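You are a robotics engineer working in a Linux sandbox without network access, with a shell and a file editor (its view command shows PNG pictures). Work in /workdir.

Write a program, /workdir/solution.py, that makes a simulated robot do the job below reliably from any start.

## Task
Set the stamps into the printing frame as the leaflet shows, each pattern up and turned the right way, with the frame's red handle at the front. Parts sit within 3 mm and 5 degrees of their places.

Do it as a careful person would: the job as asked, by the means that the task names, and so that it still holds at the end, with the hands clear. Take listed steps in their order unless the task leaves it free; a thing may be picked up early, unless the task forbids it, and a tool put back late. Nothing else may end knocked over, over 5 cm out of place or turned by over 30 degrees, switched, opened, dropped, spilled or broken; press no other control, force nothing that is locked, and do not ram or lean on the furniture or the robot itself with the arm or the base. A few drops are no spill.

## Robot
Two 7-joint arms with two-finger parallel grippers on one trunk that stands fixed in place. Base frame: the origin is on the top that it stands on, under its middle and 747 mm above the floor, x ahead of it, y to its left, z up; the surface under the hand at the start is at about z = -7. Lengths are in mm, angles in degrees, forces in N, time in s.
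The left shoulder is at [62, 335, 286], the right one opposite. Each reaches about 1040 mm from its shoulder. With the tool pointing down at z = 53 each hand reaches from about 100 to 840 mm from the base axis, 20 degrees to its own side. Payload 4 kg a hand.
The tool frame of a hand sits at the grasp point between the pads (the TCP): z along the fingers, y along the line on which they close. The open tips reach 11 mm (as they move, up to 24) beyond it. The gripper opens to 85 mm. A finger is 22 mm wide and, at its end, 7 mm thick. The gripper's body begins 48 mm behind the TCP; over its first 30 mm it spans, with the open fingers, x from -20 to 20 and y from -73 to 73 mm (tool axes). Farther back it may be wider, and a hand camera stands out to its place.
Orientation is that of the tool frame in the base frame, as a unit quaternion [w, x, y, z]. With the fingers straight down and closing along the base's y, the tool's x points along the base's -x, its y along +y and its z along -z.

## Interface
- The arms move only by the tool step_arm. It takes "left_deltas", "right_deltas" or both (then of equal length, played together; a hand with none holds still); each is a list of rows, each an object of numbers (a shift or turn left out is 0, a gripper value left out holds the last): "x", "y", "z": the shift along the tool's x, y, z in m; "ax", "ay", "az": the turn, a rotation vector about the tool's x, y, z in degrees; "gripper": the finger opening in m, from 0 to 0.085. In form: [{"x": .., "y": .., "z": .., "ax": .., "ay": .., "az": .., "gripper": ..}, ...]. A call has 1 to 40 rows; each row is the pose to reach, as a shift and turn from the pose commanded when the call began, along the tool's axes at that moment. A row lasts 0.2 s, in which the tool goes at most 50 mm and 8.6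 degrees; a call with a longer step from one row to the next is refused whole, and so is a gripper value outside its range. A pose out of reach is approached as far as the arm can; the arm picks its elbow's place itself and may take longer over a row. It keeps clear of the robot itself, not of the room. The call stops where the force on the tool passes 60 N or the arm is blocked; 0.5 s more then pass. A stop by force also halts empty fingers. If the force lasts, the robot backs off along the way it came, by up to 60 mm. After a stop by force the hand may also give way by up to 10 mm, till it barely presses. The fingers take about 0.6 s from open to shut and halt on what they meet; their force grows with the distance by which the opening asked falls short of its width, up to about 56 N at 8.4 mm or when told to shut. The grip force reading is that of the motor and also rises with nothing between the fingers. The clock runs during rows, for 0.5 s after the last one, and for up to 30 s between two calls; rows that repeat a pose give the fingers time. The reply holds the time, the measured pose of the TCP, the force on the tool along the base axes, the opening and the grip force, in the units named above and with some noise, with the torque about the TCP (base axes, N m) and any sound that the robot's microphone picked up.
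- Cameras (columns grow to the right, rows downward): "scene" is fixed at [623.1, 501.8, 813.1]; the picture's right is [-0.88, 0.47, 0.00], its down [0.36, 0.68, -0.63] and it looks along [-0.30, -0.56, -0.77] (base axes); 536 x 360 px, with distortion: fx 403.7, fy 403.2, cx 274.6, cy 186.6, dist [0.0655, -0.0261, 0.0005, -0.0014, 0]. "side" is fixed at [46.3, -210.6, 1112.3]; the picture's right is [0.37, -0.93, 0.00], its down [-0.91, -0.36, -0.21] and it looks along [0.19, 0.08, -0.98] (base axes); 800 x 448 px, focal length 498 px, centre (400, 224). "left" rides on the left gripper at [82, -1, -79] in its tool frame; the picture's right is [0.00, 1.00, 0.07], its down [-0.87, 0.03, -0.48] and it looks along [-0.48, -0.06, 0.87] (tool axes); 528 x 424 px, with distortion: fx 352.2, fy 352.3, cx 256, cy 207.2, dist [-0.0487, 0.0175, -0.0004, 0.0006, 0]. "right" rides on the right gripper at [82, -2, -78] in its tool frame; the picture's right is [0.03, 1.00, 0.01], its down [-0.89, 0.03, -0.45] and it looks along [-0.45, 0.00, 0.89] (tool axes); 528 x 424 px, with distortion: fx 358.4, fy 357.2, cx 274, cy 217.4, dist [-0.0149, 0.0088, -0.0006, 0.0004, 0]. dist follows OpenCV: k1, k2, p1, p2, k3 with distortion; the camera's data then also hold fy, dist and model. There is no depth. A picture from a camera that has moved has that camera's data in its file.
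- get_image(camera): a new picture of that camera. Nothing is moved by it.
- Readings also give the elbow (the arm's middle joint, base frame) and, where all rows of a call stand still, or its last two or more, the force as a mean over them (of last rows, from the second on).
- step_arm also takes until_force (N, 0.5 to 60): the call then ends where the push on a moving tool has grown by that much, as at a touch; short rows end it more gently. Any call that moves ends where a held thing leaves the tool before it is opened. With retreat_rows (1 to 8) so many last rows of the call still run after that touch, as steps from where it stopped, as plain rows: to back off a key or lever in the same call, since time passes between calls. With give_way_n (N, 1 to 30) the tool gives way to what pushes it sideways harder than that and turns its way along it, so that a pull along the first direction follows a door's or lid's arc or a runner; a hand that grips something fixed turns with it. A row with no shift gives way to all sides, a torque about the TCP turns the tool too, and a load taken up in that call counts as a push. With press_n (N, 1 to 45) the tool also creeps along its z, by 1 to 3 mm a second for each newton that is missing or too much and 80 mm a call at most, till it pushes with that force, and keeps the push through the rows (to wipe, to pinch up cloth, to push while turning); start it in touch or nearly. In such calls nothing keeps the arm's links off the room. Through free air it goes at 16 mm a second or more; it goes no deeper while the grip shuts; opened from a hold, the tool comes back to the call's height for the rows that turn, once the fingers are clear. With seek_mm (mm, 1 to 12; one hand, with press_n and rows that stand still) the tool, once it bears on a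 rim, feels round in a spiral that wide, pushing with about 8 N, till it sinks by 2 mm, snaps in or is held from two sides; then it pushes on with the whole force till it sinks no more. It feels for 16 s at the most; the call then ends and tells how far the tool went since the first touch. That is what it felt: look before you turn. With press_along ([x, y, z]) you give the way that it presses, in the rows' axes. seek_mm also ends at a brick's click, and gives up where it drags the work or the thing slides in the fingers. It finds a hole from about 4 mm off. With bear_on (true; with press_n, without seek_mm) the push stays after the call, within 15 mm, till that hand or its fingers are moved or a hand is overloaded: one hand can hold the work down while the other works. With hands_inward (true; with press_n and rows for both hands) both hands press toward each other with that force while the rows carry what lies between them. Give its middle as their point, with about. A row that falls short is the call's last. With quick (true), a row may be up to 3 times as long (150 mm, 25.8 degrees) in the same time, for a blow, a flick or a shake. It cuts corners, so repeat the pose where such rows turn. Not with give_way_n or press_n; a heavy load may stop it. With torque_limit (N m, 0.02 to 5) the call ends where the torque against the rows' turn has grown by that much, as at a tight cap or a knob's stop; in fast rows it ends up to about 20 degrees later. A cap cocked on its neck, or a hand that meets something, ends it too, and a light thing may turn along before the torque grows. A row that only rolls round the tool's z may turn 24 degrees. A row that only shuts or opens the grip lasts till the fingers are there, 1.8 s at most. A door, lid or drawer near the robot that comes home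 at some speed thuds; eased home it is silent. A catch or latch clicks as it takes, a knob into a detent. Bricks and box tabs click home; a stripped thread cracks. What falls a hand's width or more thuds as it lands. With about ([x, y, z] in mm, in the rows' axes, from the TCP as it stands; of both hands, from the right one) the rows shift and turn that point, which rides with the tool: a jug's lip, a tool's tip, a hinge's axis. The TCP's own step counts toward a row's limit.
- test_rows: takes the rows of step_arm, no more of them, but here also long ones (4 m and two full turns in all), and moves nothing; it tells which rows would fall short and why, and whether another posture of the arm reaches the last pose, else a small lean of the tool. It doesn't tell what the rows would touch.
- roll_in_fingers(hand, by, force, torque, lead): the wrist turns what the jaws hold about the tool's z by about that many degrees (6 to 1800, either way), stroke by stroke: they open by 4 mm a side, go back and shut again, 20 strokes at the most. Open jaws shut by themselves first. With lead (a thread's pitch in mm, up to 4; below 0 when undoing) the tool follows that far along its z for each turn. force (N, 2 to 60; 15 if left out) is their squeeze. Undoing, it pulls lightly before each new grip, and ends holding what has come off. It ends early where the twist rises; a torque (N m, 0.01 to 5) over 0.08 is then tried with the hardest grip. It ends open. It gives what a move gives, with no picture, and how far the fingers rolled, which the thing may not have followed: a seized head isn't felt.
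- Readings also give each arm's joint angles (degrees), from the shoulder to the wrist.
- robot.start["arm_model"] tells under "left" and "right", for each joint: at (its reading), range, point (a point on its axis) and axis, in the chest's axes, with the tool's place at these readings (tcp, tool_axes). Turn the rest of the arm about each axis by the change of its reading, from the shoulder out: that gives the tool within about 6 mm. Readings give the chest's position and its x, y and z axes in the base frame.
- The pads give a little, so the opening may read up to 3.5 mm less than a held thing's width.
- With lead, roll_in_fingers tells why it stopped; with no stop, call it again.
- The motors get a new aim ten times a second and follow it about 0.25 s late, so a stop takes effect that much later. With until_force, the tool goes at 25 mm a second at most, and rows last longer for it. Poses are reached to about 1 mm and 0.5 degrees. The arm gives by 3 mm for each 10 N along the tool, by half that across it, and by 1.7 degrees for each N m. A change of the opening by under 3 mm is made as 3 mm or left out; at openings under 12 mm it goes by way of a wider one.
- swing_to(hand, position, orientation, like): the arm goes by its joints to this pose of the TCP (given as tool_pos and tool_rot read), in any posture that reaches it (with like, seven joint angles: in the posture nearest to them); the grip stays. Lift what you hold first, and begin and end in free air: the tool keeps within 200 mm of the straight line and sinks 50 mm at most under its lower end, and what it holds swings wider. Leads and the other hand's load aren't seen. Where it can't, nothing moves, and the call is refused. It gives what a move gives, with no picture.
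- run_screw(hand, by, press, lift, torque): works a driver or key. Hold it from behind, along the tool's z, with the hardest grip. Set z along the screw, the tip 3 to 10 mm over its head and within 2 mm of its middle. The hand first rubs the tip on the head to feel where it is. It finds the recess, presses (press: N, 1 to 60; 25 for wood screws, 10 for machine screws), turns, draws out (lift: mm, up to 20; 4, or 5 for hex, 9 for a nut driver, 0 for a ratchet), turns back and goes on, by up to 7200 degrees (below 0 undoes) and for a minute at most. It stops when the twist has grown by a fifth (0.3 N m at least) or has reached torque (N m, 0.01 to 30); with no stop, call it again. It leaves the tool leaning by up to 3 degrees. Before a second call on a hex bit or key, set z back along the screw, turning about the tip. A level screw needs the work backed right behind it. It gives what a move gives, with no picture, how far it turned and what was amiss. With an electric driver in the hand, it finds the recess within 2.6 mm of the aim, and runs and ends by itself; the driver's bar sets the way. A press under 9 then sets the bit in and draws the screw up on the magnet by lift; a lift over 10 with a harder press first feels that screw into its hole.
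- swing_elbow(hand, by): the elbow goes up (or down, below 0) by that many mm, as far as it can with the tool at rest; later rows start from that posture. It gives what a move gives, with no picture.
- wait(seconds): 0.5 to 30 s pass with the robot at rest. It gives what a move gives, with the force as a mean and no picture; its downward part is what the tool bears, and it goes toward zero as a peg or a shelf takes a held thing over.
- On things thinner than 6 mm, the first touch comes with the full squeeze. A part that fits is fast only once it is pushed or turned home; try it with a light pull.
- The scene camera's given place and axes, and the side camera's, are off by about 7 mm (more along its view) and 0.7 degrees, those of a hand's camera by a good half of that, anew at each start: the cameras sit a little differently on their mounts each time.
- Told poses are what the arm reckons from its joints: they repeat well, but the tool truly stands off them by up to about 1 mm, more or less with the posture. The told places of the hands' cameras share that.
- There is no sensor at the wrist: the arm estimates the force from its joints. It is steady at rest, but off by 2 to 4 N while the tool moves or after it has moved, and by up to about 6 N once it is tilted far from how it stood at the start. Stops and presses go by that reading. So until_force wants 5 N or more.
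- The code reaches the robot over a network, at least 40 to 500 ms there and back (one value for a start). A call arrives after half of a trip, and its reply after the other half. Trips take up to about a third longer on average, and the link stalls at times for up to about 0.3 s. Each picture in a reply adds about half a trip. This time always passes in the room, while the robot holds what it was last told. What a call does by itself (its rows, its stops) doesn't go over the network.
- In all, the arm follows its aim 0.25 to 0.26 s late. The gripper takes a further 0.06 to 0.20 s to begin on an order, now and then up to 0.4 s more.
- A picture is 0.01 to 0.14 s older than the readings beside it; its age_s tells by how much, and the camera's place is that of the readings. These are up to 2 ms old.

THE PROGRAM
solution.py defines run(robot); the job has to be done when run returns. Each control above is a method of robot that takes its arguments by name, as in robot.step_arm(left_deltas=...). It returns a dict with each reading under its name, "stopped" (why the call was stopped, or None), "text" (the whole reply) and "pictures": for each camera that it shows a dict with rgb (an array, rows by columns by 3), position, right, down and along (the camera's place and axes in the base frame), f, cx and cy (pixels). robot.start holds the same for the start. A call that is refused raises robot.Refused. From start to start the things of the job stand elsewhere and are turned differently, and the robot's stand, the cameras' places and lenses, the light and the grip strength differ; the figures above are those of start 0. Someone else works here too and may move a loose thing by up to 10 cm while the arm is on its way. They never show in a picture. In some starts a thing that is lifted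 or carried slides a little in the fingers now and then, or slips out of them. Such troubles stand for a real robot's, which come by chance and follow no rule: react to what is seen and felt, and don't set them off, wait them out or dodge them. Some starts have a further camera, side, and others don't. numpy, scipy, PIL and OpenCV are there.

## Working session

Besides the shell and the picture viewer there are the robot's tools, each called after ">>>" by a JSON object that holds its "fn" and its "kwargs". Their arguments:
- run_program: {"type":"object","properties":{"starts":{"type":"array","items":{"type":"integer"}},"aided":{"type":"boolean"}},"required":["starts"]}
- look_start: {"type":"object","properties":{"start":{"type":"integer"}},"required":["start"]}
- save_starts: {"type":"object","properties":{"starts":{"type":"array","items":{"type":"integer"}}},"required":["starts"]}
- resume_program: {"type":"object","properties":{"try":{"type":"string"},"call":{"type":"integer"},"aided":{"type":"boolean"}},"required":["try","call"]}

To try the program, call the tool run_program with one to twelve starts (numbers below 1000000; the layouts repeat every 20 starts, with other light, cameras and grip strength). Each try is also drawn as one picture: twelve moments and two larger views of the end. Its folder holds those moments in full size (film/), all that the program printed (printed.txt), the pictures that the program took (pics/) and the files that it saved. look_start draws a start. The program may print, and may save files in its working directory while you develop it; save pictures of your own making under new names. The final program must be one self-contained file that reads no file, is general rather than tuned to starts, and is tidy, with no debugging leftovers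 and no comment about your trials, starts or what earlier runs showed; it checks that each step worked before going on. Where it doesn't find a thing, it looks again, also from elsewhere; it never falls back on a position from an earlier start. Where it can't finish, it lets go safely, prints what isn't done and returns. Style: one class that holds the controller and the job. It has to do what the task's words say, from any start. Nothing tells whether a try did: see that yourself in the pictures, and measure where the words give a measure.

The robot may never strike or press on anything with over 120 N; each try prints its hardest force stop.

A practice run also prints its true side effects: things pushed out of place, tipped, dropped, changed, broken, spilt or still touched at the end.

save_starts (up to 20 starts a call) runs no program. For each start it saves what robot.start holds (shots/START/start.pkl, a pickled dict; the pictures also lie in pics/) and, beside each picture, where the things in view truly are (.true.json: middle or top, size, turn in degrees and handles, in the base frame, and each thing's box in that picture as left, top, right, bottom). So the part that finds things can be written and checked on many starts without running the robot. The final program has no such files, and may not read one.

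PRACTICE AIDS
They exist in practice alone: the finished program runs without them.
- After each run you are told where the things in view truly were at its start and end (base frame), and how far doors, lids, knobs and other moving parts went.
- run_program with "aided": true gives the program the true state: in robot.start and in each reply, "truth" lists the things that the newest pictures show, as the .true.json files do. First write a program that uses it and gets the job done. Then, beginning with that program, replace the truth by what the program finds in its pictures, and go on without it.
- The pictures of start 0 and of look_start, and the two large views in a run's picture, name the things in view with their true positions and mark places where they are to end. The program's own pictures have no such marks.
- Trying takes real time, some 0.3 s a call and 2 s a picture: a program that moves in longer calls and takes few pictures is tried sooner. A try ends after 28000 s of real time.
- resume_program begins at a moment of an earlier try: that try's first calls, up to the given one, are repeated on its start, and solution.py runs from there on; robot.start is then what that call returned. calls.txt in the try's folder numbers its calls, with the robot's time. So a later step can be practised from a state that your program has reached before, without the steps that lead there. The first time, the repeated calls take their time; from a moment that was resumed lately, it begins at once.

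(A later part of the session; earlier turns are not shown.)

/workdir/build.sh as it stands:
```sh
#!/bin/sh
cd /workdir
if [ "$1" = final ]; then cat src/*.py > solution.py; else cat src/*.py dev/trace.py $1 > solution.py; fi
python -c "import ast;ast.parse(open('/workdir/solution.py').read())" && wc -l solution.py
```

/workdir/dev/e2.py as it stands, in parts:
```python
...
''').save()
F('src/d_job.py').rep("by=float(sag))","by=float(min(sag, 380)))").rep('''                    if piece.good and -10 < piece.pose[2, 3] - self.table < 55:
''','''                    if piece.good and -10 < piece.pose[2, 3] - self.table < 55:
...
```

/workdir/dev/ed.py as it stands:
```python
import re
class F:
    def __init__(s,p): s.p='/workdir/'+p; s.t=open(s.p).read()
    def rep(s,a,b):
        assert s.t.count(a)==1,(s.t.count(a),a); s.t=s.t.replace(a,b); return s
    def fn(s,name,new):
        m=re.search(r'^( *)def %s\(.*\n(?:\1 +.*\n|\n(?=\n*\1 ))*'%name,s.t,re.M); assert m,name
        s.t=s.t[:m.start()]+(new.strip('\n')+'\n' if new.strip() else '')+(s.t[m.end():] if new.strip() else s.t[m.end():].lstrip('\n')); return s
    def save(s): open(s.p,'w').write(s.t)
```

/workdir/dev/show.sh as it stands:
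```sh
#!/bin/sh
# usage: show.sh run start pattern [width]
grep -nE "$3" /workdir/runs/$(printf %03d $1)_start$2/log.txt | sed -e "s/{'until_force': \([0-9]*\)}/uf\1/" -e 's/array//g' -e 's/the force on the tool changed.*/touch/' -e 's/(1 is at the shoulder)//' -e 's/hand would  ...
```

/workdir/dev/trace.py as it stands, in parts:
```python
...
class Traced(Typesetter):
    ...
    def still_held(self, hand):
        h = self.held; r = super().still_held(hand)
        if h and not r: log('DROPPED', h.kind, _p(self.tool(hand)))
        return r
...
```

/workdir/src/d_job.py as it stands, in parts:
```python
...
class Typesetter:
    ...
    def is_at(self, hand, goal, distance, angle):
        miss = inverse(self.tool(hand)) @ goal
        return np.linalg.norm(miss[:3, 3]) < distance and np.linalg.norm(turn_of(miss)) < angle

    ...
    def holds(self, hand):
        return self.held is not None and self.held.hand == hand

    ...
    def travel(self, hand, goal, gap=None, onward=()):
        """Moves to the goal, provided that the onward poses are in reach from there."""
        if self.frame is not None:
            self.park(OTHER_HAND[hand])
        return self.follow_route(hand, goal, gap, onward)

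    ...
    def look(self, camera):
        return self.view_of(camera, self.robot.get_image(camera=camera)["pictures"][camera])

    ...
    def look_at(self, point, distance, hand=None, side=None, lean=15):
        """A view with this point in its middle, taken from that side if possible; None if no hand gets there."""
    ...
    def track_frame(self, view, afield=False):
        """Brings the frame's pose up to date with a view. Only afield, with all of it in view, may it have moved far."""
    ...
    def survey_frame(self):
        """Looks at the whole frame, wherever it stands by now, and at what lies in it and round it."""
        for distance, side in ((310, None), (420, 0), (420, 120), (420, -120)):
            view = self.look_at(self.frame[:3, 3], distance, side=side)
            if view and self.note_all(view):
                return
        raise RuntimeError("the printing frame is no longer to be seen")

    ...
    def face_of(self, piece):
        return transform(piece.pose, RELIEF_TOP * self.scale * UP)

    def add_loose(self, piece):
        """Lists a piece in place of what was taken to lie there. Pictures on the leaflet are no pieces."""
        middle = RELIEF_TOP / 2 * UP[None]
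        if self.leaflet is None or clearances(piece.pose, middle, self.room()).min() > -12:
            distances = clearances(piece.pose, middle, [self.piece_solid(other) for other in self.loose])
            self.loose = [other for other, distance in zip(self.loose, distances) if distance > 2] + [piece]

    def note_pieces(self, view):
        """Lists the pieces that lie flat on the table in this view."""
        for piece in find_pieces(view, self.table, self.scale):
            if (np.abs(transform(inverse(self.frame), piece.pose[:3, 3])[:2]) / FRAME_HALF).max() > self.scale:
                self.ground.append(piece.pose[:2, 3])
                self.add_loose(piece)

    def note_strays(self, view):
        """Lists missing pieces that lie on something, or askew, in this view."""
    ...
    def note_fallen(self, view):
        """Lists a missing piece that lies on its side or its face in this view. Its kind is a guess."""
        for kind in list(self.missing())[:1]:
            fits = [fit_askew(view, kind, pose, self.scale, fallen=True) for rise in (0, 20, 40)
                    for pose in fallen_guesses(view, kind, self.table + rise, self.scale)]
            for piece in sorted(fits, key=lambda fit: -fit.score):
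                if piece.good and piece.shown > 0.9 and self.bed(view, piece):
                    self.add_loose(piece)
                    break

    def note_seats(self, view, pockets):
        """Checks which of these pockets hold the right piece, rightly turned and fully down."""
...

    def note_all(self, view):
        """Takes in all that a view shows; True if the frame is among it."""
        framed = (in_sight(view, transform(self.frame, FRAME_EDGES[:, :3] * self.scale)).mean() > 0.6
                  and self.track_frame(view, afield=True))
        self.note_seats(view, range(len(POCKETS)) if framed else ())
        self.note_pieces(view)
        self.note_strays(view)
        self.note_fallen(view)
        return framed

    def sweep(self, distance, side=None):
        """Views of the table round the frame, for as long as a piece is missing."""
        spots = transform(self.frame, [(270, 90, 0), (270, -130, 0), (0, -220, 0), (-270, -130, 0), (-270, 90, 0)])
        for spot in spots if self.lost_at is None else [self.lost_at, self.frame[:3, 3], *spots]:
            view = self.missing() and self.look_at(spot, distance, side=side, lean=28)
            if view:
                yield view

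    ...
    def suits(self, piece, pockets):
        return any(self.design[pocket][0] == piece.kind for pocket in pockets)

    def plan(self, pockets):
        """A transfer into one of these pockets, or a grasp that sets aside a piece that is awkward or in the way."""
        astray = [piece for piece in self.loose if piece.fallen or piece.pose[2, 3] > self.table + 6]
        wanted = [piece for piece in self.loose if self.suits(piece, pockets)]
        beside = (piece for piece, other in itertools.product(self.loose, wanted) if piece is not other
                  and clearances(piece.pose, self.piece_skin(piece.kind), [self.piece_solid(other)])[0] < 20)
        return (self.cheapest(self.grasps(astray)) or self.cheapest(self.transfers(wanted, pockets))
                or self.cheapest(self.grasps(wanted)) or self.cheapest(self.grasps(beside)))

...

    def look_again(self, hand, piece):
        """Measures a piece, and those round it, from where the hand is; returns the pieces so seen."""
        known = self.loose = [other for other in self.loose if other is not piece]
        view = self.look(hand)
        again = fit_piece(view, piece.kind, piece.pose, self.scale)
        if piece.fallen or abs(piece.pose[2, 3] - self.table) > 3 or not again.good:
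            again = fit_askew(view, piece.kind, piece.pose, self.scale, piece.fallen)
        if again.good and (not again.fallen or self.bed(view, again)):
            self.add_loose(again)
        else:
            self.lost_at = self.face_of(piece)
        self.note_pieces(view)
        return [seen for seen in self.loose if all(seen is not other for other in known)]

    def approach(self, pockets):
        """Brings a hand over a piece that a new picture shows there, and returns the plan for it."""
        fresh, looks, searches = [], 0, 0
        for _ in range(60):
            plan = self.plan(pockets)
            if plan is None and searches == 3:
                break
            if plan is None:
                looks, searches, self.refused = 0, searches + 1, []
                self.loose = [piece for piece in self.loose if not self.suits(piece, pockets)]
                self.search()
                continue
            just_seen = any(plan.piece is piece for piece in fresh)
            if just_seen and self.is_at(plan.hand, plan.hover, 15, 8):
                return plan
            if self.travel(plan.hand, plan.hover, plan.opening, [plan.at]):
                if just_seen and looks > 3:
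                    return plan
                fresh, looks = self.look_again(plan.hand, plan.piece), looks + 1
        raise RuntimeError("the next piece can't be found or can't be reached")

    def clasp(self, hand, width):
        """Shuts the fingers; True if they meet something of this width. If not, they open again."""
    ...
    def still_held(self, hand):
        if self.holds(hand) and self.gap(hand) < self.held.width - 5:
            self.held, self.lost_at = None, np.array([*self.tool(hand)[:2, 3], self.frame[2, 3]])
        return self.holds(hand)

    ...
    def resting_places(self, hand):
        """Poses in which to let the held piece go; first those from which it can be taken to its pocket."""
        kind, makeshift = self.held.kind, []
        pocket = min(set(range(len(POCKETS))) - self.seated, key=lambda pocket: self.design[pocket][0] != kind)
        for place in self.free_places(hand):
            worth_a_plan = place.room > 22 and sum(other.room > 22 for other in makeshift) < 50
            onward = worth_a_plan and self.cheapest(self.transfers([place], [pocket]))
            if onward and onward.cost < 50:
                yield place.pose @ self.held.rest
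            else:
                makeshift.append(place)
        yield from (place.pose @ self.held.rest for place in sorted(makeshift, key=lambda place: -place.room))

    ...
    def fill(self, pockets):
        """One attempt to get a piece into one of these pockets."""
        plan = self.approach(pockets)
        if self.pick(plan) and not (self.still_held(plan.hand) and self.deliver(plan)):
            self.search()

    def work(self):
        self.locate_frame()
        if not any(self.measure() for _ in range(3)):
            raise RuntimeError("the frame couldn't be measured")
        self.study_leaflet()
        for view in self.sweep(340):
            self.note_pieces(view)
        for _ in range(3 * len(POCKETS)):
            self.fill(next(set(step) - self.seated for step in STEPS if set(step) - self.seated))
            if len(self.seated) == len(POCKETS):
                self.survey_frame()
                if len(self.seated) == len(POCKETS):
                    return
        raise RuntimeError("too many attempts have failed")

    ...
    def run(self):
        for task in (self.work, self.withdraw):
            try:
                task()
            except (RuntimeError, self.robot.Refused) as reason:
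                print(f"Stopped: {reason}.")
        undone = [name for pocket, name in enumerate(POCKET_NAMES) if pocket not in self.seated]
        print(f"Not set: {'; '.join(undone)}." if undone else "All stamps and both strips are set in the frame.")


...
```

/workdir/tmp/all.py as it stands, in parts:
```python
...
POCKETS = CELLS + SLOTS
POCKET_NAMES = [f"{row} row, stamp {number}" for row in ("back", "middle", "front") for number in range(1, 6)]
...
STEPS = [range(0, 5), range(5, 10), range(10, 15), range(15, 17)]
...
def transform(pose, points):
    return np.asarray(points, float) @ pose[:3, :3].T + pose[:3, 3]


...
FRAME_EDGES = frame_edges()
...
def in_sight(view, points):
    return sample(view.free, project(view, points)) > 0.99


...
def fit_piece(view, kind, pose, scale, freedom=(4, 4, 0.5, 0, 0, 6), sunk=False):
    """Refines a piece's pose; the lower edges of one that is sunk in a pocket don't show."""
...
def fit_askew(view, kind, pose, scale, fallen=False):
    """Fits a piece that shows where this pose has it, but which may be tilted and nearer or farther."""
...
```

View /workdir/tmp/pv.png

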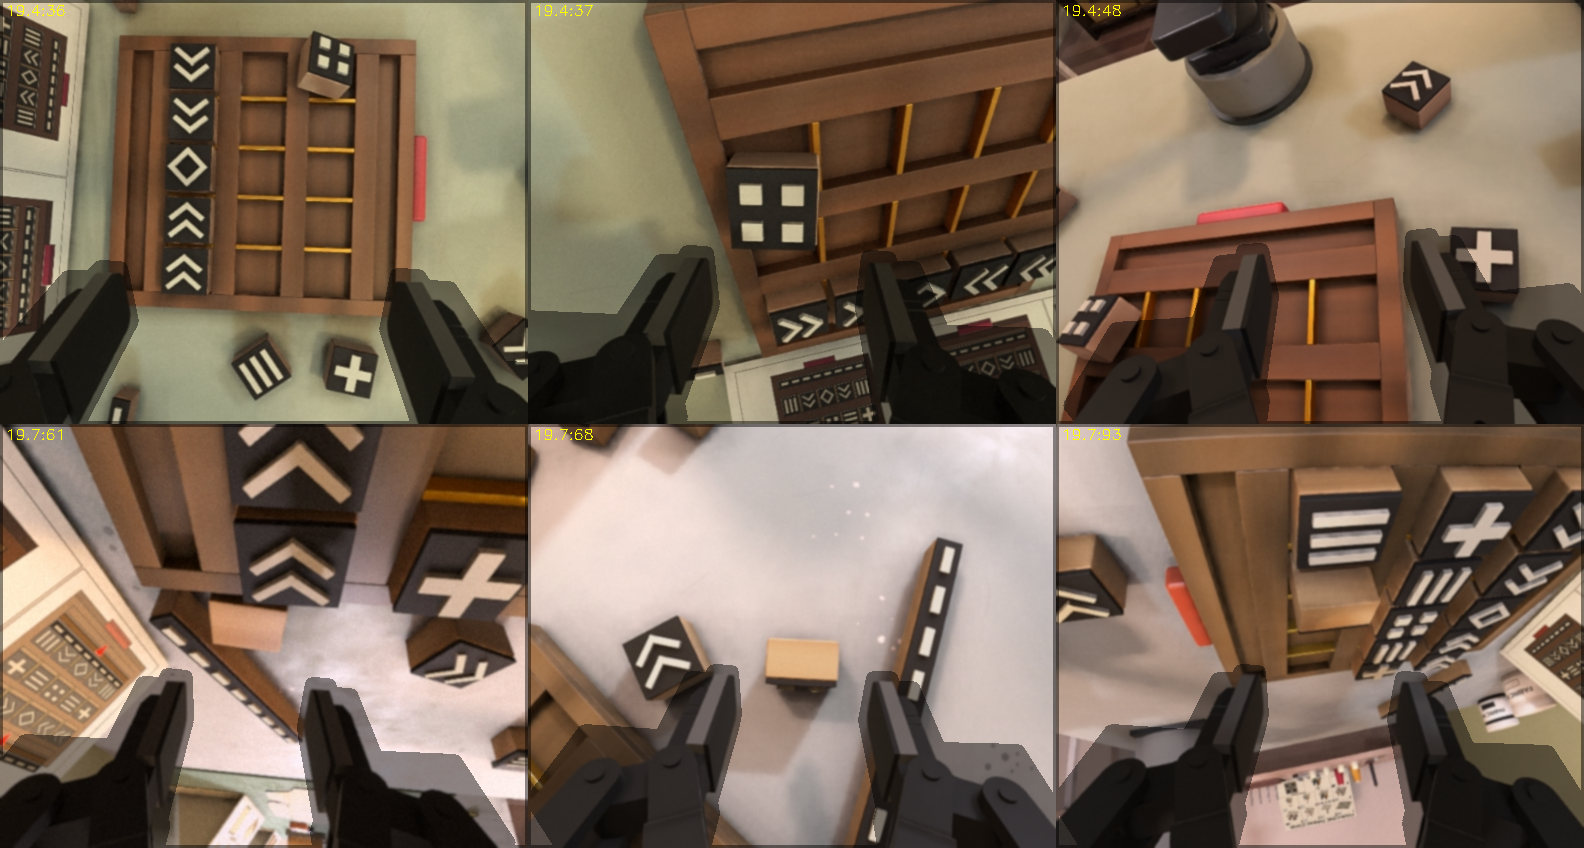

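```bash
cd /workdir/dev && cat > e3.py <<'EOF'
from ed import *
F('src/d_job.py').rep('''        for kind in list(self.missing())[:1]:
''','''        for kind in {kind == "strip": kind for kind in self.missing()}.values():
''').fn('note_all','''
    def note_all(self, view):
        """Takes in all that a view shows; True if the frame is among it.

        Filled pockets, which a dropped piece may cover, are checked again only once none is vacant.
        """
        framed = (in_sight(view, transform(self.frame, FRAME_EDGES[:, :3] * self.scale)).mean() > 0.6
                  and self.track_frame(view, afield=True))
        if framed:
            self.note_seats(view, self.vacant() or range(len(POCKETS)))
        self.note_pieces(view)
        self.note_strays(view)
        self.note_fallen(view)
        return framed
''').fn('missing','''
    def vacant(self):
        return [pocket for pocket in range(len(POCKETS)) if pocket not in self.seated]

    def missing(self):
        needed = Counter(self.design[pocket][0] for pocket in self.vacant())
        return needed - Counter(piece.kind for piece in [*self.loose, self.held] if piece)
''').rep('''    def plan(self, pockets):
''','''    def is_astray(self, piece):
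        return piece.fallen or piece.pose[2, 3] > self.table + 6

    def plan(self, pockets):
''').rep('''        astray = [piece for piece in self.loose if piece.fallen or piece.pose[2, 3] > self.table + 6]
''','''        astray = list(filter(self.is_astray, self.loose))
''').fn('look_again','''
    def look_again(self, hand, piece):
        """Measures a piece, and those round it, from where the hand is; or from straight above if it is astray.

        Returns the pieces so seen.
        """
        known = self.loose = [other for other in self.loose if other is not piece]
        if self.is_astray(piece):
            self.lost_at = self.face_of(piece)
            view = self.look_at(self.lost_at, 270 if piece.kind == "strip" else 190, lean=28)
            if view:
                self.note_all(view)
        else:
            view = self.look(hand)
            again = fit_piece(view, piece.kind, piece.pose, self.scale)
            if abs(piece.pose[2, 3] - self.table) > 3 or not again.good:
                again = fit_askew(view, piece.kind, piece.pose, self.scale)
            if again.good:
                self.add_loose(again)
            else:
                self.lost_at = self.face_of(piece)
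            self.note_pieces(view)
        return [seen for seen in self.loose if all(seen is not other for other in known)]
''').fn('approach','''
    def approach(self, pockets):
        """Brings a hand over a piece that a new picture shows there, and returns the plan for it."""
        fresh, looks, searches = [], 0, 0
        for _ in range(60):
            plan = self.plan(pockets)
            if plan is None and searches == 4:
                break
            if plan is None:
                self.loose = [piece for piece in self.loose if not (self.suits(piece, pockets) or self.is_astray(piece))]
                self.search(skip=searches)
                looks, searches, self.refused = 0, searches + 1, []
                continue
            just_seen, astray = any(plan.piece is piece for piece in fresh), self.is_astray(plan.piece)
            if just_seen and self.is_at(plan.hand, plan.hover, 15, 8):
                return plan
            if astray and not just_seen or self.travel(plan.hand, plan.hover, plan.opening, [plan.at]):
                if just_seen and (astray or looks > 3):
                    return plan
                fresh, looks = self.look_again(plan.hand, plan.piece), looks + 1
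        raise RuntimeError("the next piece can't be found or can't be reached")
''').fn('search','''
    def search(self, skip=0):
        """Looks from more and more sides, but for the first few, till every piece that is still needed is found."""
        for distance, side in ((300, None), (280, 0), (380, 120), (300, -120), (240, None))[skip:]:
            for view in self.sweep(distance, side):
                self.note_all(view)
''').rep("min(set(range(len(POCKETS))) - self.seated, key=","min(self.vacant(), key=").rep('''        for _ in range(3 * len(POCKETS)):
            self.fill(next(set(step) - self.seated for step in STEPS if set(step) - self.seated))
            if len(self.seated) == len(POCKETS):
                self.survey_frame()
                if len(self.seated) == len(POCKETS):
''','''        for _ in range(4 * len(POCKETS)):
            self.fill(next(set(step) - self.seated for step in STEPS if set(step) - self.seated))
            if not self.vacant():
                self.survey_frame()
                if not self.vacant():
''').rep('''[name for pocket, name in enumerate(POCKET_NAMES) if pocket not in self.seated]''','''[POCKET_NAMES[pocket] for pocket in self.vacant()]''').save()
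F('dev/trace.py').rep("h = self.held; r = super().still_held(hand)","h = self.holds(hand) and self.held; r = super().still_held(hand)").save()
EOF
python e3.py; cd ..; ./build.sh dev/x_drop2.py
```

```text
1836 solution.py
```

>>> {"fn": "run_program", "kwargs": {"starts": [7,12,10,1,3,17], "aided": true}}

```text
start 7: the program ran to its end; ended at 3606 s after 2905 calls; force stops 0; side effects: none; picture: runs/020_start7/film.png
truly, at the start (base frame, mm): printing frame middle [304.0, -7.0, 5.0], turned -88.0 degrees; chevron stamp middle [257.0, 153.0, 6.0], turned -160.0 degrees; chevron stamp middle [133.0, -222.0, 6.0], turned -175.0 degrees; diamond stamp middle [81.0, -167.0, 6.0], turned 81.0 degrees; chevron stamp middle [254.0, 224.0, 6.0], turned -176.0 degrees; chevron stamp middle [329.0, -348.0, 6.0], turned -80.0 degrees; cross stamp middle [318.0, -287.0, 6.0], turned -62.0 degrees; bar stamp middle [130.0, 27.0, 6.0], turned 167.0 degrees; dot stamp middle [318.0, 244.0, 6.0], turned 2.0 degrees; bar stamp middle [58.0, 161.0, 6.0], turned 36.0 degrees; cross stamp middle [288.0, -199.0, 6.0], turned 11.0 degrees; bar stamp middle [358.0, -217.0, 6.0], turned -74.0 degrees; chevron stamp middle [331.0, 159.0, 6.0], turned -95.0 degrees; diamond stamp middle [82.0, 235.0, 6.0], turned -71.0 degrees; chevron stamp middle [519.0, -257.0, 6.0], turned 14.0 degrees; bar stamp middle [140.0, 292.0, 6.0], turned -173.0 degrees
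truly, at the end (base frame, mm): printing frame middle [332.0, -60.0, 5.0], turned -90.0 degrees; chevron stamp middle [395.0, -18.0, 23.0], turned -90.0 degrees; chevron stamp middle [133.0, -222.0, 6.0], turned -175.0 degrees; diamond stamp middle [395.0, -59.0, 23.0], turned -180.0 degrees; chevron stamp middle [396.0, -101.0, 23.0], turned 90.0 degrees; chevron stamp middle [395.0, -142.0, 23.0], turned 90.0 degrees; cross stamp middle [338.0, 23.0, 23.0], turned 0.0 degrees; bar stamp middle [130.0, 27.0, 6.0], turned 167.0 degrees; dot stamp middle [332.0, 101.0, 6.0], turned 0.0 degrees; bar stamp middle [58.0, 161.0, 6.0], turned 36.0 degrees; cross stamp middle [287.0, -198.0, 6.0], turned 11.0 degrees; bar stamp middle [356.0, -208.0, 6.0], turned -52.0 degrees; chevron stamp middle [395.0, 24.0, 23.0], turned -90.0 degrees; diamond stamp middle [82.0, 235.0, 6.0], turned -71.0 degrees; chevron stamp middle [519.0, -257.0, 6.0], turned 14.0 degrees; bar stamp middle [140.0, 292.0, 6.0], turned -173.0 degrees
Stopped: too many attempts have failed.
Not set: middle row, stamp 2; middle row, stamp 3; middle row, stamp 4; middle row, stamp 5; front row, stamp 1; front row, stamp 2; front row, stamp 3; front row, stamp 4; front row, stamp 5; back strip; front strip.
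seated 6 real 3538 pics 449 MEASURE:1 NOFRAME:107 WAYIN:190 INSERTFAIL:47 ASIDE:55 DROPPED:10 SEARCH:15 SLID:11 STRAY:8 NOROUTE:3 GRIPBAD:3 FALLEN:10

start 12: the program ran to its end; ended at 1175 s after 713 calls; force stops 0; side effects: none; picture: runs/020_start12/film.png
truly, at the start (base frame, mm): printing frame middle [342.0, -8.0, 7.0], turned -95.0 degrees; chevron stamp middle [282.0, 175.0, 8.0], turned 177.0 degrees; chevron stamp middle [152.0, 95.0, 8.0], turned -80.0 degrees; diamond stamp middle [281.0, -212.0, 8.0], turned 81.0 degrees; chevron stamp middle [301.0, 255.0, 8.0], turned -174.0 degrees; chevron stamp middle [394.0, 270.0, 8.0], turned -79.0 degrees; cross stamp middle [125.0, -38.0, 8.0], turned 21.0 degrees; bar stamp middle [153.0, -116.0, 8.0], turned -129.0 degrees; dot stamp middle [352.0, 341.0, 8.0], turned 1.0 degrees; bar stamp middle [387.0, -312.0, 8.0], turned 1.0 degrees; cross stamp middle [167.0, 187.0, 8.0], turned 162.0 degrees; bar stamp middle [229.0, 283.0, 8.0], turned -75.0 degrees; chevron stamp middle [196.0, -365.0, 8.0], turned -146.0 degrees; diamond stamp middle [400.0, -198.0, 8.0], turned 78.0 degrees; chevron stamp middle [196.0, -188.0, 8.0], turned -25.0 degrees; bar stamp middle [384.0, 186.0, 8.0], turned 147.0 degrees
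truly, at the end (base frame, mm): printing frame middle [343.0, -7.0, 7.0], turned -95.0 degrees; chevron stamp middle [286.0, -45.0, 25.0], turned -5.0 degrees; chevron stamp middle [294.0, 40.0, 25.0], turned -5.0 degrees; diamond stamp middle [291.0, -2.0, 25.0], turned 175.0 degrees; chevron stamp middle [405.0, -55.0, 25.0], turned 85.0 degrees; chevron stamp middle [416.0, 73.0, 25.0], turned -95.0 degrees; cross stamp middle [356.0, 78.0, 25.0], turned 85.0 degrees; bar stamp middle [283.0, -88.0, 25.0], turned -5.0 degrees; dot stamp middle [350.0, -7.0, 25.0], turned -5.0 degrees; bar stamp middle [353.0, 35.0, 25.0], turned 85.0 degrees; cross stamp middle [341.0, -93.0, 25.0], turned 85.0 degrees; bar stamp middle [298.0, 83.0, 25.0], turned 175.0 degrees; chevron stamp middle [400.0, -98.0, 25.0], turned 85.0 degrees; diamond stamp middle [408.0, -13.0, 25.0], turned 85.0 degrees; chevron stamp middle [412.0, 30.0, 25.0], turned -95.0 degrees; bar stamp middle [346.0, -50.0, 25.0], turned 85.0 degrees
All stamps and both strips are set in the frame.
seated 17 real 1047 pics 127 MEASURE:1 DROPPED:10 SEARCH:16 NOFRAME:19 WAYIN:17 FALLEN:11 ASIDE:8 NOROUTE:2 UNREACH:1 NOTTHERE:5 STRAY:3 SEATBAD:1

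start 10: the program ran to its end; ended at 1096 s after 600 calls; force stops 0; side effects: none; picture: runs/020_start10/film.png
truly, at the start (base frame, mm): printing frame middle [341.0, 9.0, 6.0], turned -89.0 degrees; chevron stamp middle [361.0, 158.0, 7.0], turned -83.0 degrees; chevron stamp middle [273.0, 250.0, 7.0], turned -159.0 degrees; diamond stamp middle [367.0, 243.0, 7.0], turned 97.0 degrees; chevron stamp middle [220.0, -181.0, 7.0], turned -164.0 degrees; chevron stamp middle [369.0, 323.0, 7.0], turned -161.0 degrees; cross stamp middle [227.0, -357.0, 7.0], turned -110.0 degrees; bar stamp middle [139.0, 257.0, 7.0], turned 142.0 degrees; dot stamp middle [300.0, -169.0, 7.0], turned -11.0 degrees; bar stamp middle [125.0, 65.0, 7.0], turned -26.0 degrees; cross stamp middle [149.0, -253.0, 7.0], turned 65.0 degrees; bar stamp middle [151.0, 125.0, 7.0], turned -79.0 degrees; chevron stamp middle [386.0, -261.0, 7.0], turned 100.0 degrees; diamond stamp middle [113.0, -158.0, 7.0], turned 80.0 degrees; chevron stamp middle [201.0, -281.0, 7.0], turned 33.0 degrees; bar stamp middle [254.0, 184.0, 7.0], turned 54.0 degrees
truly, at the end (base frame, mm): printing frame middle [338.0, 11.0, 6.0], turned -89.0 degrees; chevron stamp middle [399.0, 51.0, 23.0], turned -89.0 degrees; chevron stamp middle [398.0, 91.0, 23.0], turned -89.0 degrees; diamond stamp middle [399.0, 12.0, 23.0], turned -179.0 degrees; chevron stamp middle [290.0, -30.0, 23.0], turned 0.0 degrees; chevron stamp middle [400.0, -68.0, 23.0], turned 91.0 degrees; cross stamp middle [345.0, -68.0, 23.0], turned -89.0 degrees; bar stamp middle [290.0, -69.0, 23.0], turned -180.0 degrees; dot stamp middle [345.0, 10.0, 23.0], turned -89.0 degrees; bar stamp middle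 [344.0, 50.0, 23.0], turned 91.0 degrees; cross stamp middle [344.0, 91.0, 23.0], turned -179.0 degrees; bar stamp middle [289.0, 90.0, 23.0], turned -179.0 degrees; chevron stamp middle [399.0, -28.0, 23.0], turned 90.0 degrees; diamond stamp middle [290.0, 11.0, 23.0], turned 1.0 degrees; chevron stamp middle [289.0, 50.0, 23.0], turned 1.0 degrees; bar stamp middle [345.0, -29.0, 23.0], turned -89.0 degrees
Stopped: the next piece can't be found or can't be reached.
Not set: back strip.
seated 16 real 954 pics 108 MEASURE:1 WAYIN:16 PICKFAIL:1 NOTTHERE:6 UNREACH:11 NOROUTE:8 DROPPED:5 SEARCH:12 NOFRAME:20 FALLEN:6 ASIDE:5 STRAY:7 SLID:1 SEATBAD:12

start 1: the program ran to its end; ended at 1033 s after 695 calls; force stops 0; side effects: none; picture: runs/020_start1/film.png
truly, at the start (base frame, mm): printing frame middle [320.0, -42.0, 12.0], turned -96.0 degrees; chevron stamp middle [162.0, -277.0, 13.0], turned -176.0 degrees; chevron stamp middle [374.0, 127.0, 13.0], turned -125.0 degrees; diamond stamp middle [328.0, 301.0, 13.0], turned 65.0 degrees; chevron stamp middle [293.0, 226.0, 13.0], turned -178.0 degrees; chevron stamp middle [328.0, -323.0, 13.0], turned -113.0 degrees; cross stamp middle [295.0, 133.0, 13.0], turned -88.0 degrees; bar stamp middle [227.0, 304.0, 13.0], turned -176.0 degrees; dot stamp middle [326.0, -220.0, 13.0], turned -142.0 degrees; bar stamp middle [352.0, 230.0, 13.0], turned -16.0 degrees; cross stamp middle [292.0, -376.0, 13.0], turned -29.0 degrees; bar stamp middle [178.0, 186.0, 13.0], turned -100.0 degrees; chevron stamp middle [224.0, -302.0, 13.0], turned -117.0 degrees; diamond stamp middle [101.0, 112.0, 13.0], turned 69.0 degrees; chevron stamp middle [240.0, -202.0, 13.0], turned 3.0 degrees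; bar stamp middle [76.0, -97.0, 13.0], turned 173.0 degrees
truly, at the end (base frame, mm): printing frame middle [321.0, -42.0, 12.0], turned -96.0 degrees; chevron stamp middle [266.0, -80.0, 30.0], turned -6.0 degrees; chevron stamp middle [395.0, 37.0, 30.0], turned -96.0 degrees; diamond stamp middle [386.0, -49.0, 30.0], turned -6.0 degrees; chevron stamp middle [378.0, -134.0, 30.0], turned 84.0 degrees; chevron stamp middle [391.0, -6.0, 30.0], turned -95.0 degrees; cross stamp middle [320.0, -127.0, 30.0], turned 174.0 degrees; bar stamp middle [261.0, -122.0, 30.0], turned 174.0 degrees; dot stamp middle [328.0, -43.0, 30.0], turned 84.0 degrees; bar stamp middle [324.0, -85.0, 30.0], turned -96.0 degrees; cross stamp middle [337.0, 42.0, 30.0], turned -6.0 degrees; bar stamp middle [278.0, 48.0, 30.0], turned 174.0 degrees; chevron stamp middle [273.0, 5.0, 30.0], turned -6.0 degrees; diamond stamp middle [270.0, -37.0, 30.0], turned 175.0 degrees; chevron stamp middle [382.0, -91.0, 30.0], turned 84.0 degrees; bar stamp middle [332.0, -1.0, 30.0], turned 84.0 degrees
Stopped: the next piece can't be found or can't be reached.
Not set: front strip.
seated 16 real 938 pics 110 MEASURE:1 WAYIN:16 DROPPED:7 SEARCH:13 NOFRAME:29 STRAY:4 ASIDE:8 SLID:3 FALLEN:9 UNREACH:56 NOROUTE:16 INSERTFAIL:3 SEATBAD:8

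start 3: the program ran to its end; ended at 1040 s after 639 calls; force stops 0; side effects: none; picture: runs/020_start3/film.png
truly, at the start (base frame, mm): printing frame middle [254.0, -72.0, 6.0], turned -84.0 degrees; chevron stamp middle [337.0, -354.0, 7.0], turned -168.0 degrees; chevron stamp middle [170.0, 84.0, 7.0], turned -145.0 degrees; diamond stamp middle [150.0, -277.0, 7.0], turned 116.0 degrees; chevron stamp middle [152.0, 265.0, 7.0], turned 145.0 degrees; chevron stamp middle [343.0, -253.0, 7.0], turned -58.0 degrees; cross stamp middle [190.0, 162.0, 7.0], turned -107.0 degrees; bar stamp middle [436.0, -179.0, 7.0], turned -156.0 degrees; dot stamp middle [428.0, 19.0, 7.0], turned -18.0 degrees; bar stamp middle [269.0, 75.0, 7.0], turned -85.0 degrees; cross stamp middle [155.0, -402.0, 7.0], turned 46.0 degrees; bar stamp middle [95.0, 109.0, 7.0], turned -93.0 degrees; chevron stamp middle [278.0, -337.0, 7.0], turned -134.0 degrees; diamond stamp middle [318.0, 111.0, 7.0], turned 132.0 degrees; chevron stamp middle [262.0, -280.0, 7.0], turned 50.0 degrees; bar stamp middle [245.0, 233.0, 7.0], turned -159.0 degrees
truly, at the end (base frame, mm): printing frame middle [242.0, -72.0, 6.0], turned -84.0 degrees; chevron stamp middle [193.0, -40.0, 22.0], turned 6.0 degrees; chevron stamp middle [301.0, -102.0, 22.0], turned 96.0 degrees; diamond stamp middle [297.0, -66.0, 22.0], turned 6.0 degrees; chevron stamp middle [201.0, -113.0, 22.0], turned 6.0 degrees; chevron stamp middle [290.0, 8.0, 22.0], turned -84.0 degrees; cross stamp middle [240.0, 3.0, 22.0], turned -174.0 degrees; bar stamp middle [244.0, -35.0, 22.0], turned -84.0 degrees; dot stamp middle [247.0, -71.0, 22.0], turned 6.0 degrees; bar stamp middle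 [189.0, -2.0, 22.0], turned 6.0 degrees; cross stamp middle [255.0, -144.0, 22.0], turned 96.0 degrees; bar stamp middle [205.0, -149.0, 22.0], turned 6.0 degrees; chevron stamp middle [306.0, -139.0, 22.0], turned 96.0 degrees; diamond stamp middle [197.0, -76.0, 22.0], turned -84.0 degrees; chevron stamp middle [294.0, -29.0, 22.0], turned -84.0 degrees; bar stamp middle [251.0, -108.0, 22.0], turned -84.0 degrees
All stamps and both strips are set in the frame.
seated 17 real 897 pics 102 MEASURE:1 DROPPED:10 SEARCH:14 NOFRAME:11 SLID:5 WAYIN:18 UNREACH:18 NOROUTE:13 FALLEN:7 ASIDE:4 NOTTHERE:1 SEATBAD:1

start 17: the program ran to its end; ended at 1286 s after 657 calls; force stops 0; side effects: none; picture: runs/020_start17/film.png
truly, at the start (base frame, mm): printing frame middle [371.0, -35.0, 9.0], turned -91.0 degrees; chevron stamp middle [271.0, 160.0, 10.0], turned -140.0 degrees; chevron stamp middle [422.0, -193.0, 10.0], turned -166.0 degrees; diamond stamp middle [225.0, 123.0, 10.0], turned 101.0 degrees; chevron stamp middle [419.0, -258.0, 10.0], turned 157.0 degrees; chevron stamp middle [355.0, 154.0, 10.0], turned -60.0 degrees; cross stamp middle [178.0, 197.0, 10.0], turned -101.0 degrees; bar stamp middle [338.0, 255.0, 10.0], turned -173.0 degrees; dot stamp middle [173.0, -295.0, 10.0], turned 11.0 degrees; bar stamp middle [262.0, 247.0, 10.0], turned 38.0 degrees; cross stamp middle [194.0, -139.0, 10.0], turned 49.0 degrees; bar stamp middle [270.0, 351.0, 10.0], turned -78.0 degrees; chevron stamp middle [141.0, 50.0, 10.0], turned 7.0 degrees; diamond stamp middle [364.0, -305.0, 10.0], turned -106.0 degrees; chevron stamp middle [448.0, -356.0, 10.0], turned 3.0 degrees; bar stamp middle [334.0, -217.0, 10.0], turned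 -159.0 degrees
truly, at the end (base frame, mm): printing frame middle [369.0, -36.0, 9.0], turned -90.0 degrees; chevron stamp middle [320.0, -75.0, 26.0], turned 0.0 degrees; chevron stamp middle [431.0, 44.0, 26.0], turned -91.0 degrees; diamond stamp middle [431.0, -37.0, 26.0], turned 90.0 degrees; chevron stamp middle [431.0, -77.0, 26.0], turned 90.0 degrees; chevron stamp middle [431.0, 4.0, 26.0], turned -90.0 degrees; cross stamp middle [376.0, 45.0, 26.0], turned 180.0 degrees; bar stamp middle [375.0, -76.0, 26.0], turned 90.0 degrees; dot stamp middle [376.0, -36.0, 26.0], turned -90.0 degrees; bar stamp middle [319.0, -116.0, 26.0], turned -1.0 degrees; cross stamp middle [375.0, -116.0, 26.0], turned 0.0 degrees; bar stamp middle [321.0, 45.0, 26.0], turned 180.0 degrees; chevron stamp middle [430.0, -117.0, 26.0], turned 90.0 degrees; diamond stamp middle [321.0, -36.0, 26.0], turned 90.0 degrees; chevron stamp middle [321.0, 4.0, 26.0], turned 0.0 degrees; bar stamp middle [376.0, 4.0, 26.0], turned 89.0 degrees
Stopped: the next piece can't be found or can't be reached.
Not set: back strip.
seated 16 real 1103 pics 132 MEASURE:1 DROPPED:9 SEARCH:14 NOFRAME:35 WAYIN:16 FALLEN:2 ASIDE:4 UNREACH:2 NOROUTE:2 STRAY:6 NOTTHERE:5 SEATBAD:11
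```

```bash
cd /workdir && P='plan|DROPPED|STRAY|FALLEN|NOTTHERE|ASIDE|HANDOVER|PICKFAIL|INSERTFAIL|insert|searched|GRIPBAD|SLID'; echo ==7; dev/show.sh 20 7 "$P|WAYIN|frame q|look" 100 | grep -m1 -B34 -E 'INSERTFAIL' ; for s in 10 1 17; do echo ==$s;  dev/show.sh 20 $s "$P" 125 | grep -A99 -m1 'plan strip' | grep -v searched | tail -16; done
```

```text
==7
29: frame q 0.91 n 785 [-4.1 0.4 -2.8 -0.1 0.3 -0.0]
31: frame q 0.90 n 982 [-0.3 -0.5 -0.2 -0.0 0.1 -0.0]
32: frame q 0.87 n 768 [-0.1 -0.5 -0.1 -0.2 0.0 -0.0]
33: frame q 0.94 n 1020 [-0.3 -0.7 0.3 -0.1 0.1 0.0]
34: frame q 0.92 n 775 [0.0 -0.4 -0.1 -0.1 -0.0 -0.0]
35: frame q 0.97 n 1058 [0.3 0.5 0.1 -0.2 -0.1 -0.0]
36: frame q 0.93 n 857 [0.0 0.5 0.1 -0.1 0.0 0.0]
37: frame q 0.94 n 1010 [0.1 0.6 0.1 -0.2 -0.1 0.0]
38: frame q 0.91 n 784 [-0.0 0.3 -0.1 -0.1 0.0 0.0]
54: look 9 right #46
57: look 10 right #49
59: look 11 right #52
60: plan chevron (328.1 -344.7 -15.0 | -79.8 t0) right pocket 3 cost 8 spare 16 (0.0 0.0 32.8 | 0.0 
63: look 12 right #56
64: plan chevron (328.2 -346.7 -14.9 | -80.1 t0) right pocket 3 cost -6 spare 16 (0.0 0.0 32.8 | 0.0
72: look 13 right #64
74: frame q 0.92 n 532 [47.8 24.8 0.4 -0.0 0.0 2.0]
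76: look 14 right #67
77: frame q 0.95 n 631 [45.7 24.2 -0.0 0.0 -0.0 2.0]
78: frame q 0.95 n 630 [45.7 24.2 0.0 0.0 -0.0 2.0]
79: frame q 0.67 n 569 [4.0 22.7 0.0 -0.0 0.0 2.0]
99: look 15 right #70
101: frame q 0.91 n 437 [2.1 0.4 0.4 0.0 0.0 0.0]
102:WAYIN
108: look 16 right #78
110: frame q 0.89 n 437 [0.3 -0.6 -0.1 0.0 0.0 -0.2]
111:WAYIN
117: look 17 right #86
120: look 18 right #89
121: frame q 0.96 n 832 [-1.9 -0.5 -0.3 -0.1 -0.0 -0.1]
122: frame q 0.96 n 832 [-1.9 -0.5 -0.3 -0.1 -0.0 -0.1]
143: look 19 right #92
145: frame q 0.89 n 428 [2.2 0.6 0.3 0.1 0.1 0.0]
146:WAYIN
151:INSERTFAIL 3 held True
==10
759:STRAY strip (340.8 -125.5 26.1 | 112.5 t61) up 0.49 q 0.95 l 0.95 0.6s
761: plan strip (340.8 -125.5 26.1 | 112.5 t61) right pocket None cost 304 spare 16 (0.0 -19.9 12.8 | 0.0 t90) 0.0s
767:NOTTHERE strip False
768: plan None 0.0s
788:STRAY strip (341.0 -145.8 6.6 | 113.1 t28) up 0.89 q 0.71 l 0.85 0.6s
790: plan strip (341.0 -145.8 6.6 | 113.1 t28) left pocket None cost 53 spare 16 (0.0 0.0 34.3 | 180.0 t0) 0.0s
796:NOTTHERE strip False
797: plan None 0.0s
818:STRAY strip (339.3 -124.1 25.7 | 112.8 t57) up 0.55 q 0.92 l 0.92 1.0s
820: plan strip (339.3 -124.1 25.7 | 112.8 t57) right pocket None cost 319 spare 16 (-3.8 -21.5 12.8 | -12.0 t90) 0.0s
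826:NOTTHERE strip False
827: plan None 0.0s
848:STRAY strip (339.9 -124.2 26.3 | 112.7 t59) up 0.52 q 0.95 l 0.90 0.6s
850: plan strip (339.9 -124.2 26.3 | 112.7 t59) left pocket None cost 304 spare 16 (0.0 -19.9 12.8 | 180.0 t90) 0.0s
856:NOTTHERE strip False
857: plan None 0.0s
==1
887: plan strip (406.1 -188.0 -0.4 | 82.2 t0) right pocket 15 cost 10 spare 16 (0.0 0.0 34.3 | 0.0 t0) 1.3s
890: plan strip (406.2 -178.2 21.9 | 82.5 t13) right pocket None cost 0 spare 16 (0.0 0.0 34.3 | 0.0 t0) 0.1s
897:ASIDE
900: SLID q 1.00 l 0.90 [-1.5 0.1 -3.5 0.1 -0.1 0.2]
905: plan strip (325.9 -200.8 -0.8 | 172.5 t0) right pocket 15 cost 7 spare 16 (0.0 0.0 34.3 | 0.0 t0) 1.4s
908: plan strip (325.5 -200.8 -1.5 | 172.4 t0) right pocket 15 cost 7 spare 16 (0.0 0.0 34.3 | 0.0 t0) 1.9s
923:insert 15 held False
927: plan None 3.3s
938:FALLEN strip (246.0 -4.1 39.9 | 85.3 t88) up -0.04 q 0.99 l 0.84 3.4s
940: plan None 2.8s
979:FALLEN strip (246.5 -4.2 40.0 | 85.2 t88) up -0.03 q 1.00 l 0.73 1.3s
981: plan None 2.2s
997:FALLEN strip (246.4 -4.1 39.4 | 85.1 t88) up -0.03 q 0.99 l 0.85 1.6s
999: plan None 2.9s
1016:FALLEN strip (245.2 1.1 37.0 | 86.5 t89) up -0.01 q 0.98 l 0.85 1.4s
1018: plan None 3.3s
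==17
860:STRAY strip (367.9 -161.7 13.9 | 100.3 t51) up 0.62 q 1.00 l 0.96 1.1s
862: plan strip (367.9 -161.7 13.9 | 100.3 t51) right pocket None cost 328 spare 16 (-20.0 -19.9 12.9 | 0.0 t90) 0.1s
865:NOTTHERE strip False
866: plan None 0.0s
913:STRAY strip (357.9 -162.5 28.5 | 104.5 t49) up 0.66 q 0.95 l 0.94 0.9s
915: plan strip (357.9 -162.5 28.5 | 104.5 t49) right pocket None cost 329 spare 16 (-20.0 -19.9 12.9 | 0.0 t90) 0.1s
918:NOTTHERE strip False
919: plan None 0.0s
942:STRAY strip (358.1 -162.7 27.6 | 104.6 t49) up 0.66 q 0.95 l 0.94 0.9s
944: plan strip (358.1 -162.7 27.6 | 104.6 t49) right pocket None cost 330 spare 16 (-20.0 -19.9 12.9 | 0.0 t90) 0.1s
947:NOTTHERE strip False
948: plan None 0.0s
970:STRAY strip (360.3 -163.9 29.4 | 104.2 t53) up 0.60 q 0.97 l 0.97 0.6s
972: plan strip (360.3 -163.9 29.4 | 104.2 t53) left pocket None cost 335 spare 16 (-16.2 -21.4 12.9 | -168.0 t90) 0.1s
979:NOTTHERE strip False
980: plan None 0.0s
```

```bash
cd /workdir && dev/show.sh 20 7 '.' 175 | sed -n '1,53p' | grep -v elbow
```

```text
1: play #2 t=6 r 13 (230.6 -318.0 365.7 | 92.5 t0) e [-0.8 -0.2 -0.3 0.1 -0.1 -0.2] F [1.4, -0.1, -1.9] gap 85.0 j7 78.9 
2: play #3 t=10 r 13 (85.3 -618.9 415.7 | 5.0 t0) e [1.3 -0.4 0.7 -0.0 0.3 0.0] F [0.2, 0.1, -1.0] gap 85.0 j7 66.8 
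3: play #5 t=13 l 15 (299.7 45.7 263.9 | 80.0 t0) e [-0.2 -1.2 -0.9 0.0 0.0 -0.1] F [0.4, 1.4, 0.1] gap 85.0 j7 -126.8 
4: look 1 left #6
5: play #8 t=17 l 12 (276.8 17.6 125.8 | 0.0 t15) e [-0.2 0.7 0.3 0.1 -0.1 -0.2] F [1.5, 1.1, 1.4] gap 85.0 j7 -86.9 
6: look 2 left #9
7: play #11 t=21 l 15 (340.8 23.1 265.9 | -100.0 t15) e [0.3 1.1 0.3 -0.4 0.1 0.2] F [0.4, 0.4, 0.0] gap 85.0 j7 60.2 
8: look 3 left #12
9: play #14 t=24 l 12 (325.2 -11.1 132.2 | -180.0 t0) e [-0.5 0.1 0.4 0.5 0.1 0.1] F [0.0, 0.7, 1.2] gap 85.0 j7 100.9 
10: look 4 left #15
11: play #17 t=27 l 13 (200.2 316.5 279.8 | -88.9 t0) e [0.0 0.9 -1.9 -0.1 -0.3 0.4] F [-0.1, -0.2, -0.1] gap 85.0 j7 94.3 
12: play #18 t=30 l 12 (85.3 618.9 415.7 | -5.0 t0) e [2.1 1.5 -0.5 -0.3 0.0 -0.3] F [0.6, 1.2, -0.6] gap 85.0 j7 86.1 
13: play #20 t=34 r 13 (180.7 -292.0 334.6 | 96.1 t0) e [-0.0 0.1 1.9 -0.1 0.1 0.4] F [-0.2, -0.1, 0.3] gap 85.0 j7 76.1 
14: play #21 t=37 r 12 (267.4 9.6 259.1 | 180.0 t0) e [2.1 0.5 1.3 0.3 -0.2 -0.5] F [-0.1, -0.7, -0.9] gap 85.0 j7 115.7 
15: look 5 right #22
16: play #24 t=40 r 12 (323.1 -28.3 123.5 | 100.0 t15) e [0.8 -0.9 0.5 0.1 0.2 0.0] F [-1.2, -1.8, -1.9] gap 85.0 j7 76.6 
17: look 6 right #25
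18: play #27 t=44 r 15 (299.8 -3.1 263.4 | 0.0 t15) e [-0.6 0.4 0.4 0.1 -0.3 0.0] F [1.3, -0.5, -1.0] gap 85.0 j7 -65.6 
19: look 7 right #28
20: play #30 t=47 r 12 (311.0 8.6 128.6 | -80.0 t0) e [0.5 -0.5 -0.8 -0.4 -0.1 -0.0] F [0.4, -0.4, -0.1] gap 85.0 j7 -111.4 
21: look 8 right #31
22: frame q 0.91 n 987 [1.0 8.6 2.2 0.0 -0.2 0.7]
23: frame q 0.87 n 763 [3.9 -1.6 -1.8 -0.5 -0.1 0.7]
24: frame q 0.93 n 1018 [-8.2 -3.0 1.8 -0.1 0.3 0.7]
25: frame q 0.92 n 775 [-8.2 5.5 -1.0 0.2 0.1 0.7]
26: frame q 0.97 n 1029 [-4.0 5.1 0.7 0.0 -0.1 -0.1]
27: frame q 0.93 n 854 [0.9 6.6 -3.3 -0.2 -0.2 -0.0]
28: frame q 0.94 n 1016 [-0.0 -0.0 0.0 -0.4 0.0 -0.0]
29: frame q 0.91 n 785 [-4.1 0.4 -2.8 -0.1 0.3 -0.0]
30: calib error 0.07
31: frame q 0.90 n 982 [-0.3 -0.5 -0.2 -0.0 0.1 -0.0]
32: frame q 0.87 n 768 [-0.1 -0.5 -0.1 -0.2 0.0 -0.0]
33: frame q 0.94 n 1020 [-0.3 -0.7 0.3 -0.1 0.1 0.0]
34: frame q 0.92 n 775 [0.0 -0.4 -0.1 -0.1 -0.0 -0.0]
35: frame q 0.97 n 1058 [0.3 0.5 0.1 -0.2 -0.1 -0.0]
36: frame q 0.93 n 857 [0.0 0.5 0.1 -0.1 0.0 0.0]
37: frame q 0.94 n 1010 [0.1 0.6 0.1 -0.2 -0.1 0.0]
38: frame q 0.91 n 784 [-0.0 0.3 -0.1 -0.1 0.0 0.0]
39: calib error 0.07
40: play #33 t=66 r 13 (310.4 0.6 96.5 | 9.3 t0) e [-0.6 0.3 -0.2 0.1 -0.1 -0.1] F [-0.1, 0.1, -0.8] gap 50.0 j7 -37.4 
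41: play #34 t=69 r 12 (309.4 -6.3 67.6 | 91.7 t0) e [0.4 0.3 -0.2 -0.1 -0.1 0.3] F [1.2, -0.6, -0.4] gap 50.4 j7 27.1 
42: play #35 t=73 r 16 (309.4 -6.3 28.6 | 91.7 t0) e [-0.1 0.3 1.9 -0.0 0.2 -0.2] F [2.1, 0.0, 2.2] gap 50.4 j7 25.3 uf10 
43: play #36 t=74 r 4 (309.4 -6.3 97.6 | 91.7 t0) e [-0.1 -1.2 -0.8 0.1 0.2 -0.2] F [-0.9, 0.4, -1.3] gap 50.4 j7 27.9 
44: play #38 t=78 r 13 (309.4 -6.9 82.2 | 1.6 t0) e [0.0 0.2 -0.8 0.4 -0.1 0.0] F [0.1, -0.4, -0.4] gap 50.4 j7 -40.8 
45: play #39 t=81 r 13 (309.4 -6.3 67.6 | -88.3 t0) e [0.3 -0.2 0.3 -0.2 -0.1 0.1] F [-0.2, -0.4, 1.4] gap 50.4 j7 -110.1 
46: play #40 t=84 r 16 (309.4 -6.3 28.6 | -88.3 t0) e [-0.9 0.4 2.0 -0.2 -0.0 0.3] F [-1.0, -0.5, 4.6] gap 50.4 j7 -106.6 uf10 
47: play #41 t=86 r 4 (309.4 -6.3 97.6 | -88.3 t0) e [0.3 -0.3 -1.7 -0.2 -0.0 -0.2] F [0.2, 0.1, -0.2] gap 50.4 j7 -112.8 
48:felt -6.98
49: calib error 0.09
50:MEASURE ['left', 'right'] -14.99 1.0383 (309.8 -6.3 9.9 | -88.4 t0) ['[-5.8 -6.3 5.5 0.3 -0.2 0.2]', '[-2.9 -5.5 4.3 0.2 0.3 -0.4]']
51: play #43 t=95 r 13 (339.3 -46.3 133.3 | 1.0 t8) e [0.3 0.0 -0.6 0.3 -0.2 -0.0] F [-0.2, 0.2, -0.8] gap 85.0 j7 -45.3 
52: play #44 t=98 r 13 (368.9 -86.1 170.7 | 90.5 t17) e [-0.2 -0.7 0.7 -0.1 0.1 0.2] F [0.6, -0.7, -0.3] gap 85.0 j7 27.5 
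53: play #45 t=102 r 13 (398.4 -125.8 208.1 | 180.0 t25) e [-0.1 0.7 -0.7 -0.1 -0.1 -0.2] F [0.2, 0.2, -1.1] gap 85.0 j7 106.6 
```

```bash
cd /workdir && grep -h '^felt' runs/0[12]*/log.txt | awk '{print $2}' | sort -n | tr '\n' ' '; echo; grep -l MEASUREBAD runs/*/log.txt; dev/show.sh 20 1 'INSERTFAIL|NOROUTE|SLID|GRIPBAD|pick|plan' 140 | grep -B7 INSERTFAIL | head -40
```

```text
-6.98 -2.46 -2.45 -2.39 -1.07 -0.82 -0.68 -0.53 -0.39 -0.33 -0.01 0.00 0.06 0.15 0.15 0.17 0.18 0.23 0.27 0.27 0.35 0.42 0.55 0.74 0.75 0.89 0.99 1.07 1.12 1.13 1.20 1.21 1.23 1.33 1.35 1.62 1.84 1.85 1.86 1.95 2.28 2.28 
512:pick cross
532: plan cross (299.4 -220.7 -0.7 | 70.1 t0) left pocket 5 cost 5 spare 16 (0.0 0.0 32.7 | -90.0 t0) 0.2s
537: NOROUTE left (299.4 -220.7 88.3 | -19.9 t0) 1.4s
538: plan cross (299.4 -220.7 -0.7 | 70.1 t0) left pocket 5 cost 5 spare 16 (0.0 0.0 32.7 | 180.0 t0) 0.2s
541: plan cross (299.1 -220.7 -1.3 | 70.3 t0) left pocket 5 cost -15 spare 16 (0.0 0.0 32.7 | 180.0 t0) 0.1s
546:pick cross
548: NOROUTE left (334.5 42.2 88.9 | -95.5 t0) 1.1s
550:INSERTFAIL 5 held False
566: plan cross (301.6 -184.6 -0.7 | 70.4 t0) left pocket 5 cost 10 spare 16 (0.0 0.0 32.7 | 180.0 t0) 0.1s
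569: plan cross (301.8 -184.8 -0.9 | 70.3 t0) left pocket 5 cost -8 spare 16 (0.0 0.0 32.7 | 180.0 t0) 0.1s
574:pick cross
579: NOROUTE left (334.4 42.5 88.9 | 84.5 t0) 1.2s
580:INSERTFAIL 5 held True
--
752: plan chevron (162.9 -276.0 -1.4 | -175.6 t0) left pocket None cost 65 spare 16 (-9.5 0.0 34.3 | 0.0 t35) 0.4s
761: plan chevron (162.6 -276.1 -1.2 | -175.7 t0) left pocket None cost 20 spare 16 (-9.5 0.0 34.3 | 0.0 t35) 0.3s
766:pick chevron
775: plan chevron (200.9 -275.8 -0.8 | -175.3 t0) left pocket 13 cost 15 spare 16 (0.0 0.0 32.7 | 90.0 t0) 0.1s
778: plan chevron (201.4 -276.6 -1.5 | -175.2 t0) left pocket 13 cost 0 spare 16 (0.0 0.0 32.7 | 90.0 t0) 0.1s
783:pick chevron
791: NOROUTE left (264.8 -79.7 88.9 | 84.3 t0) 1.9s
792:INSERTFAIL 13 held True
```

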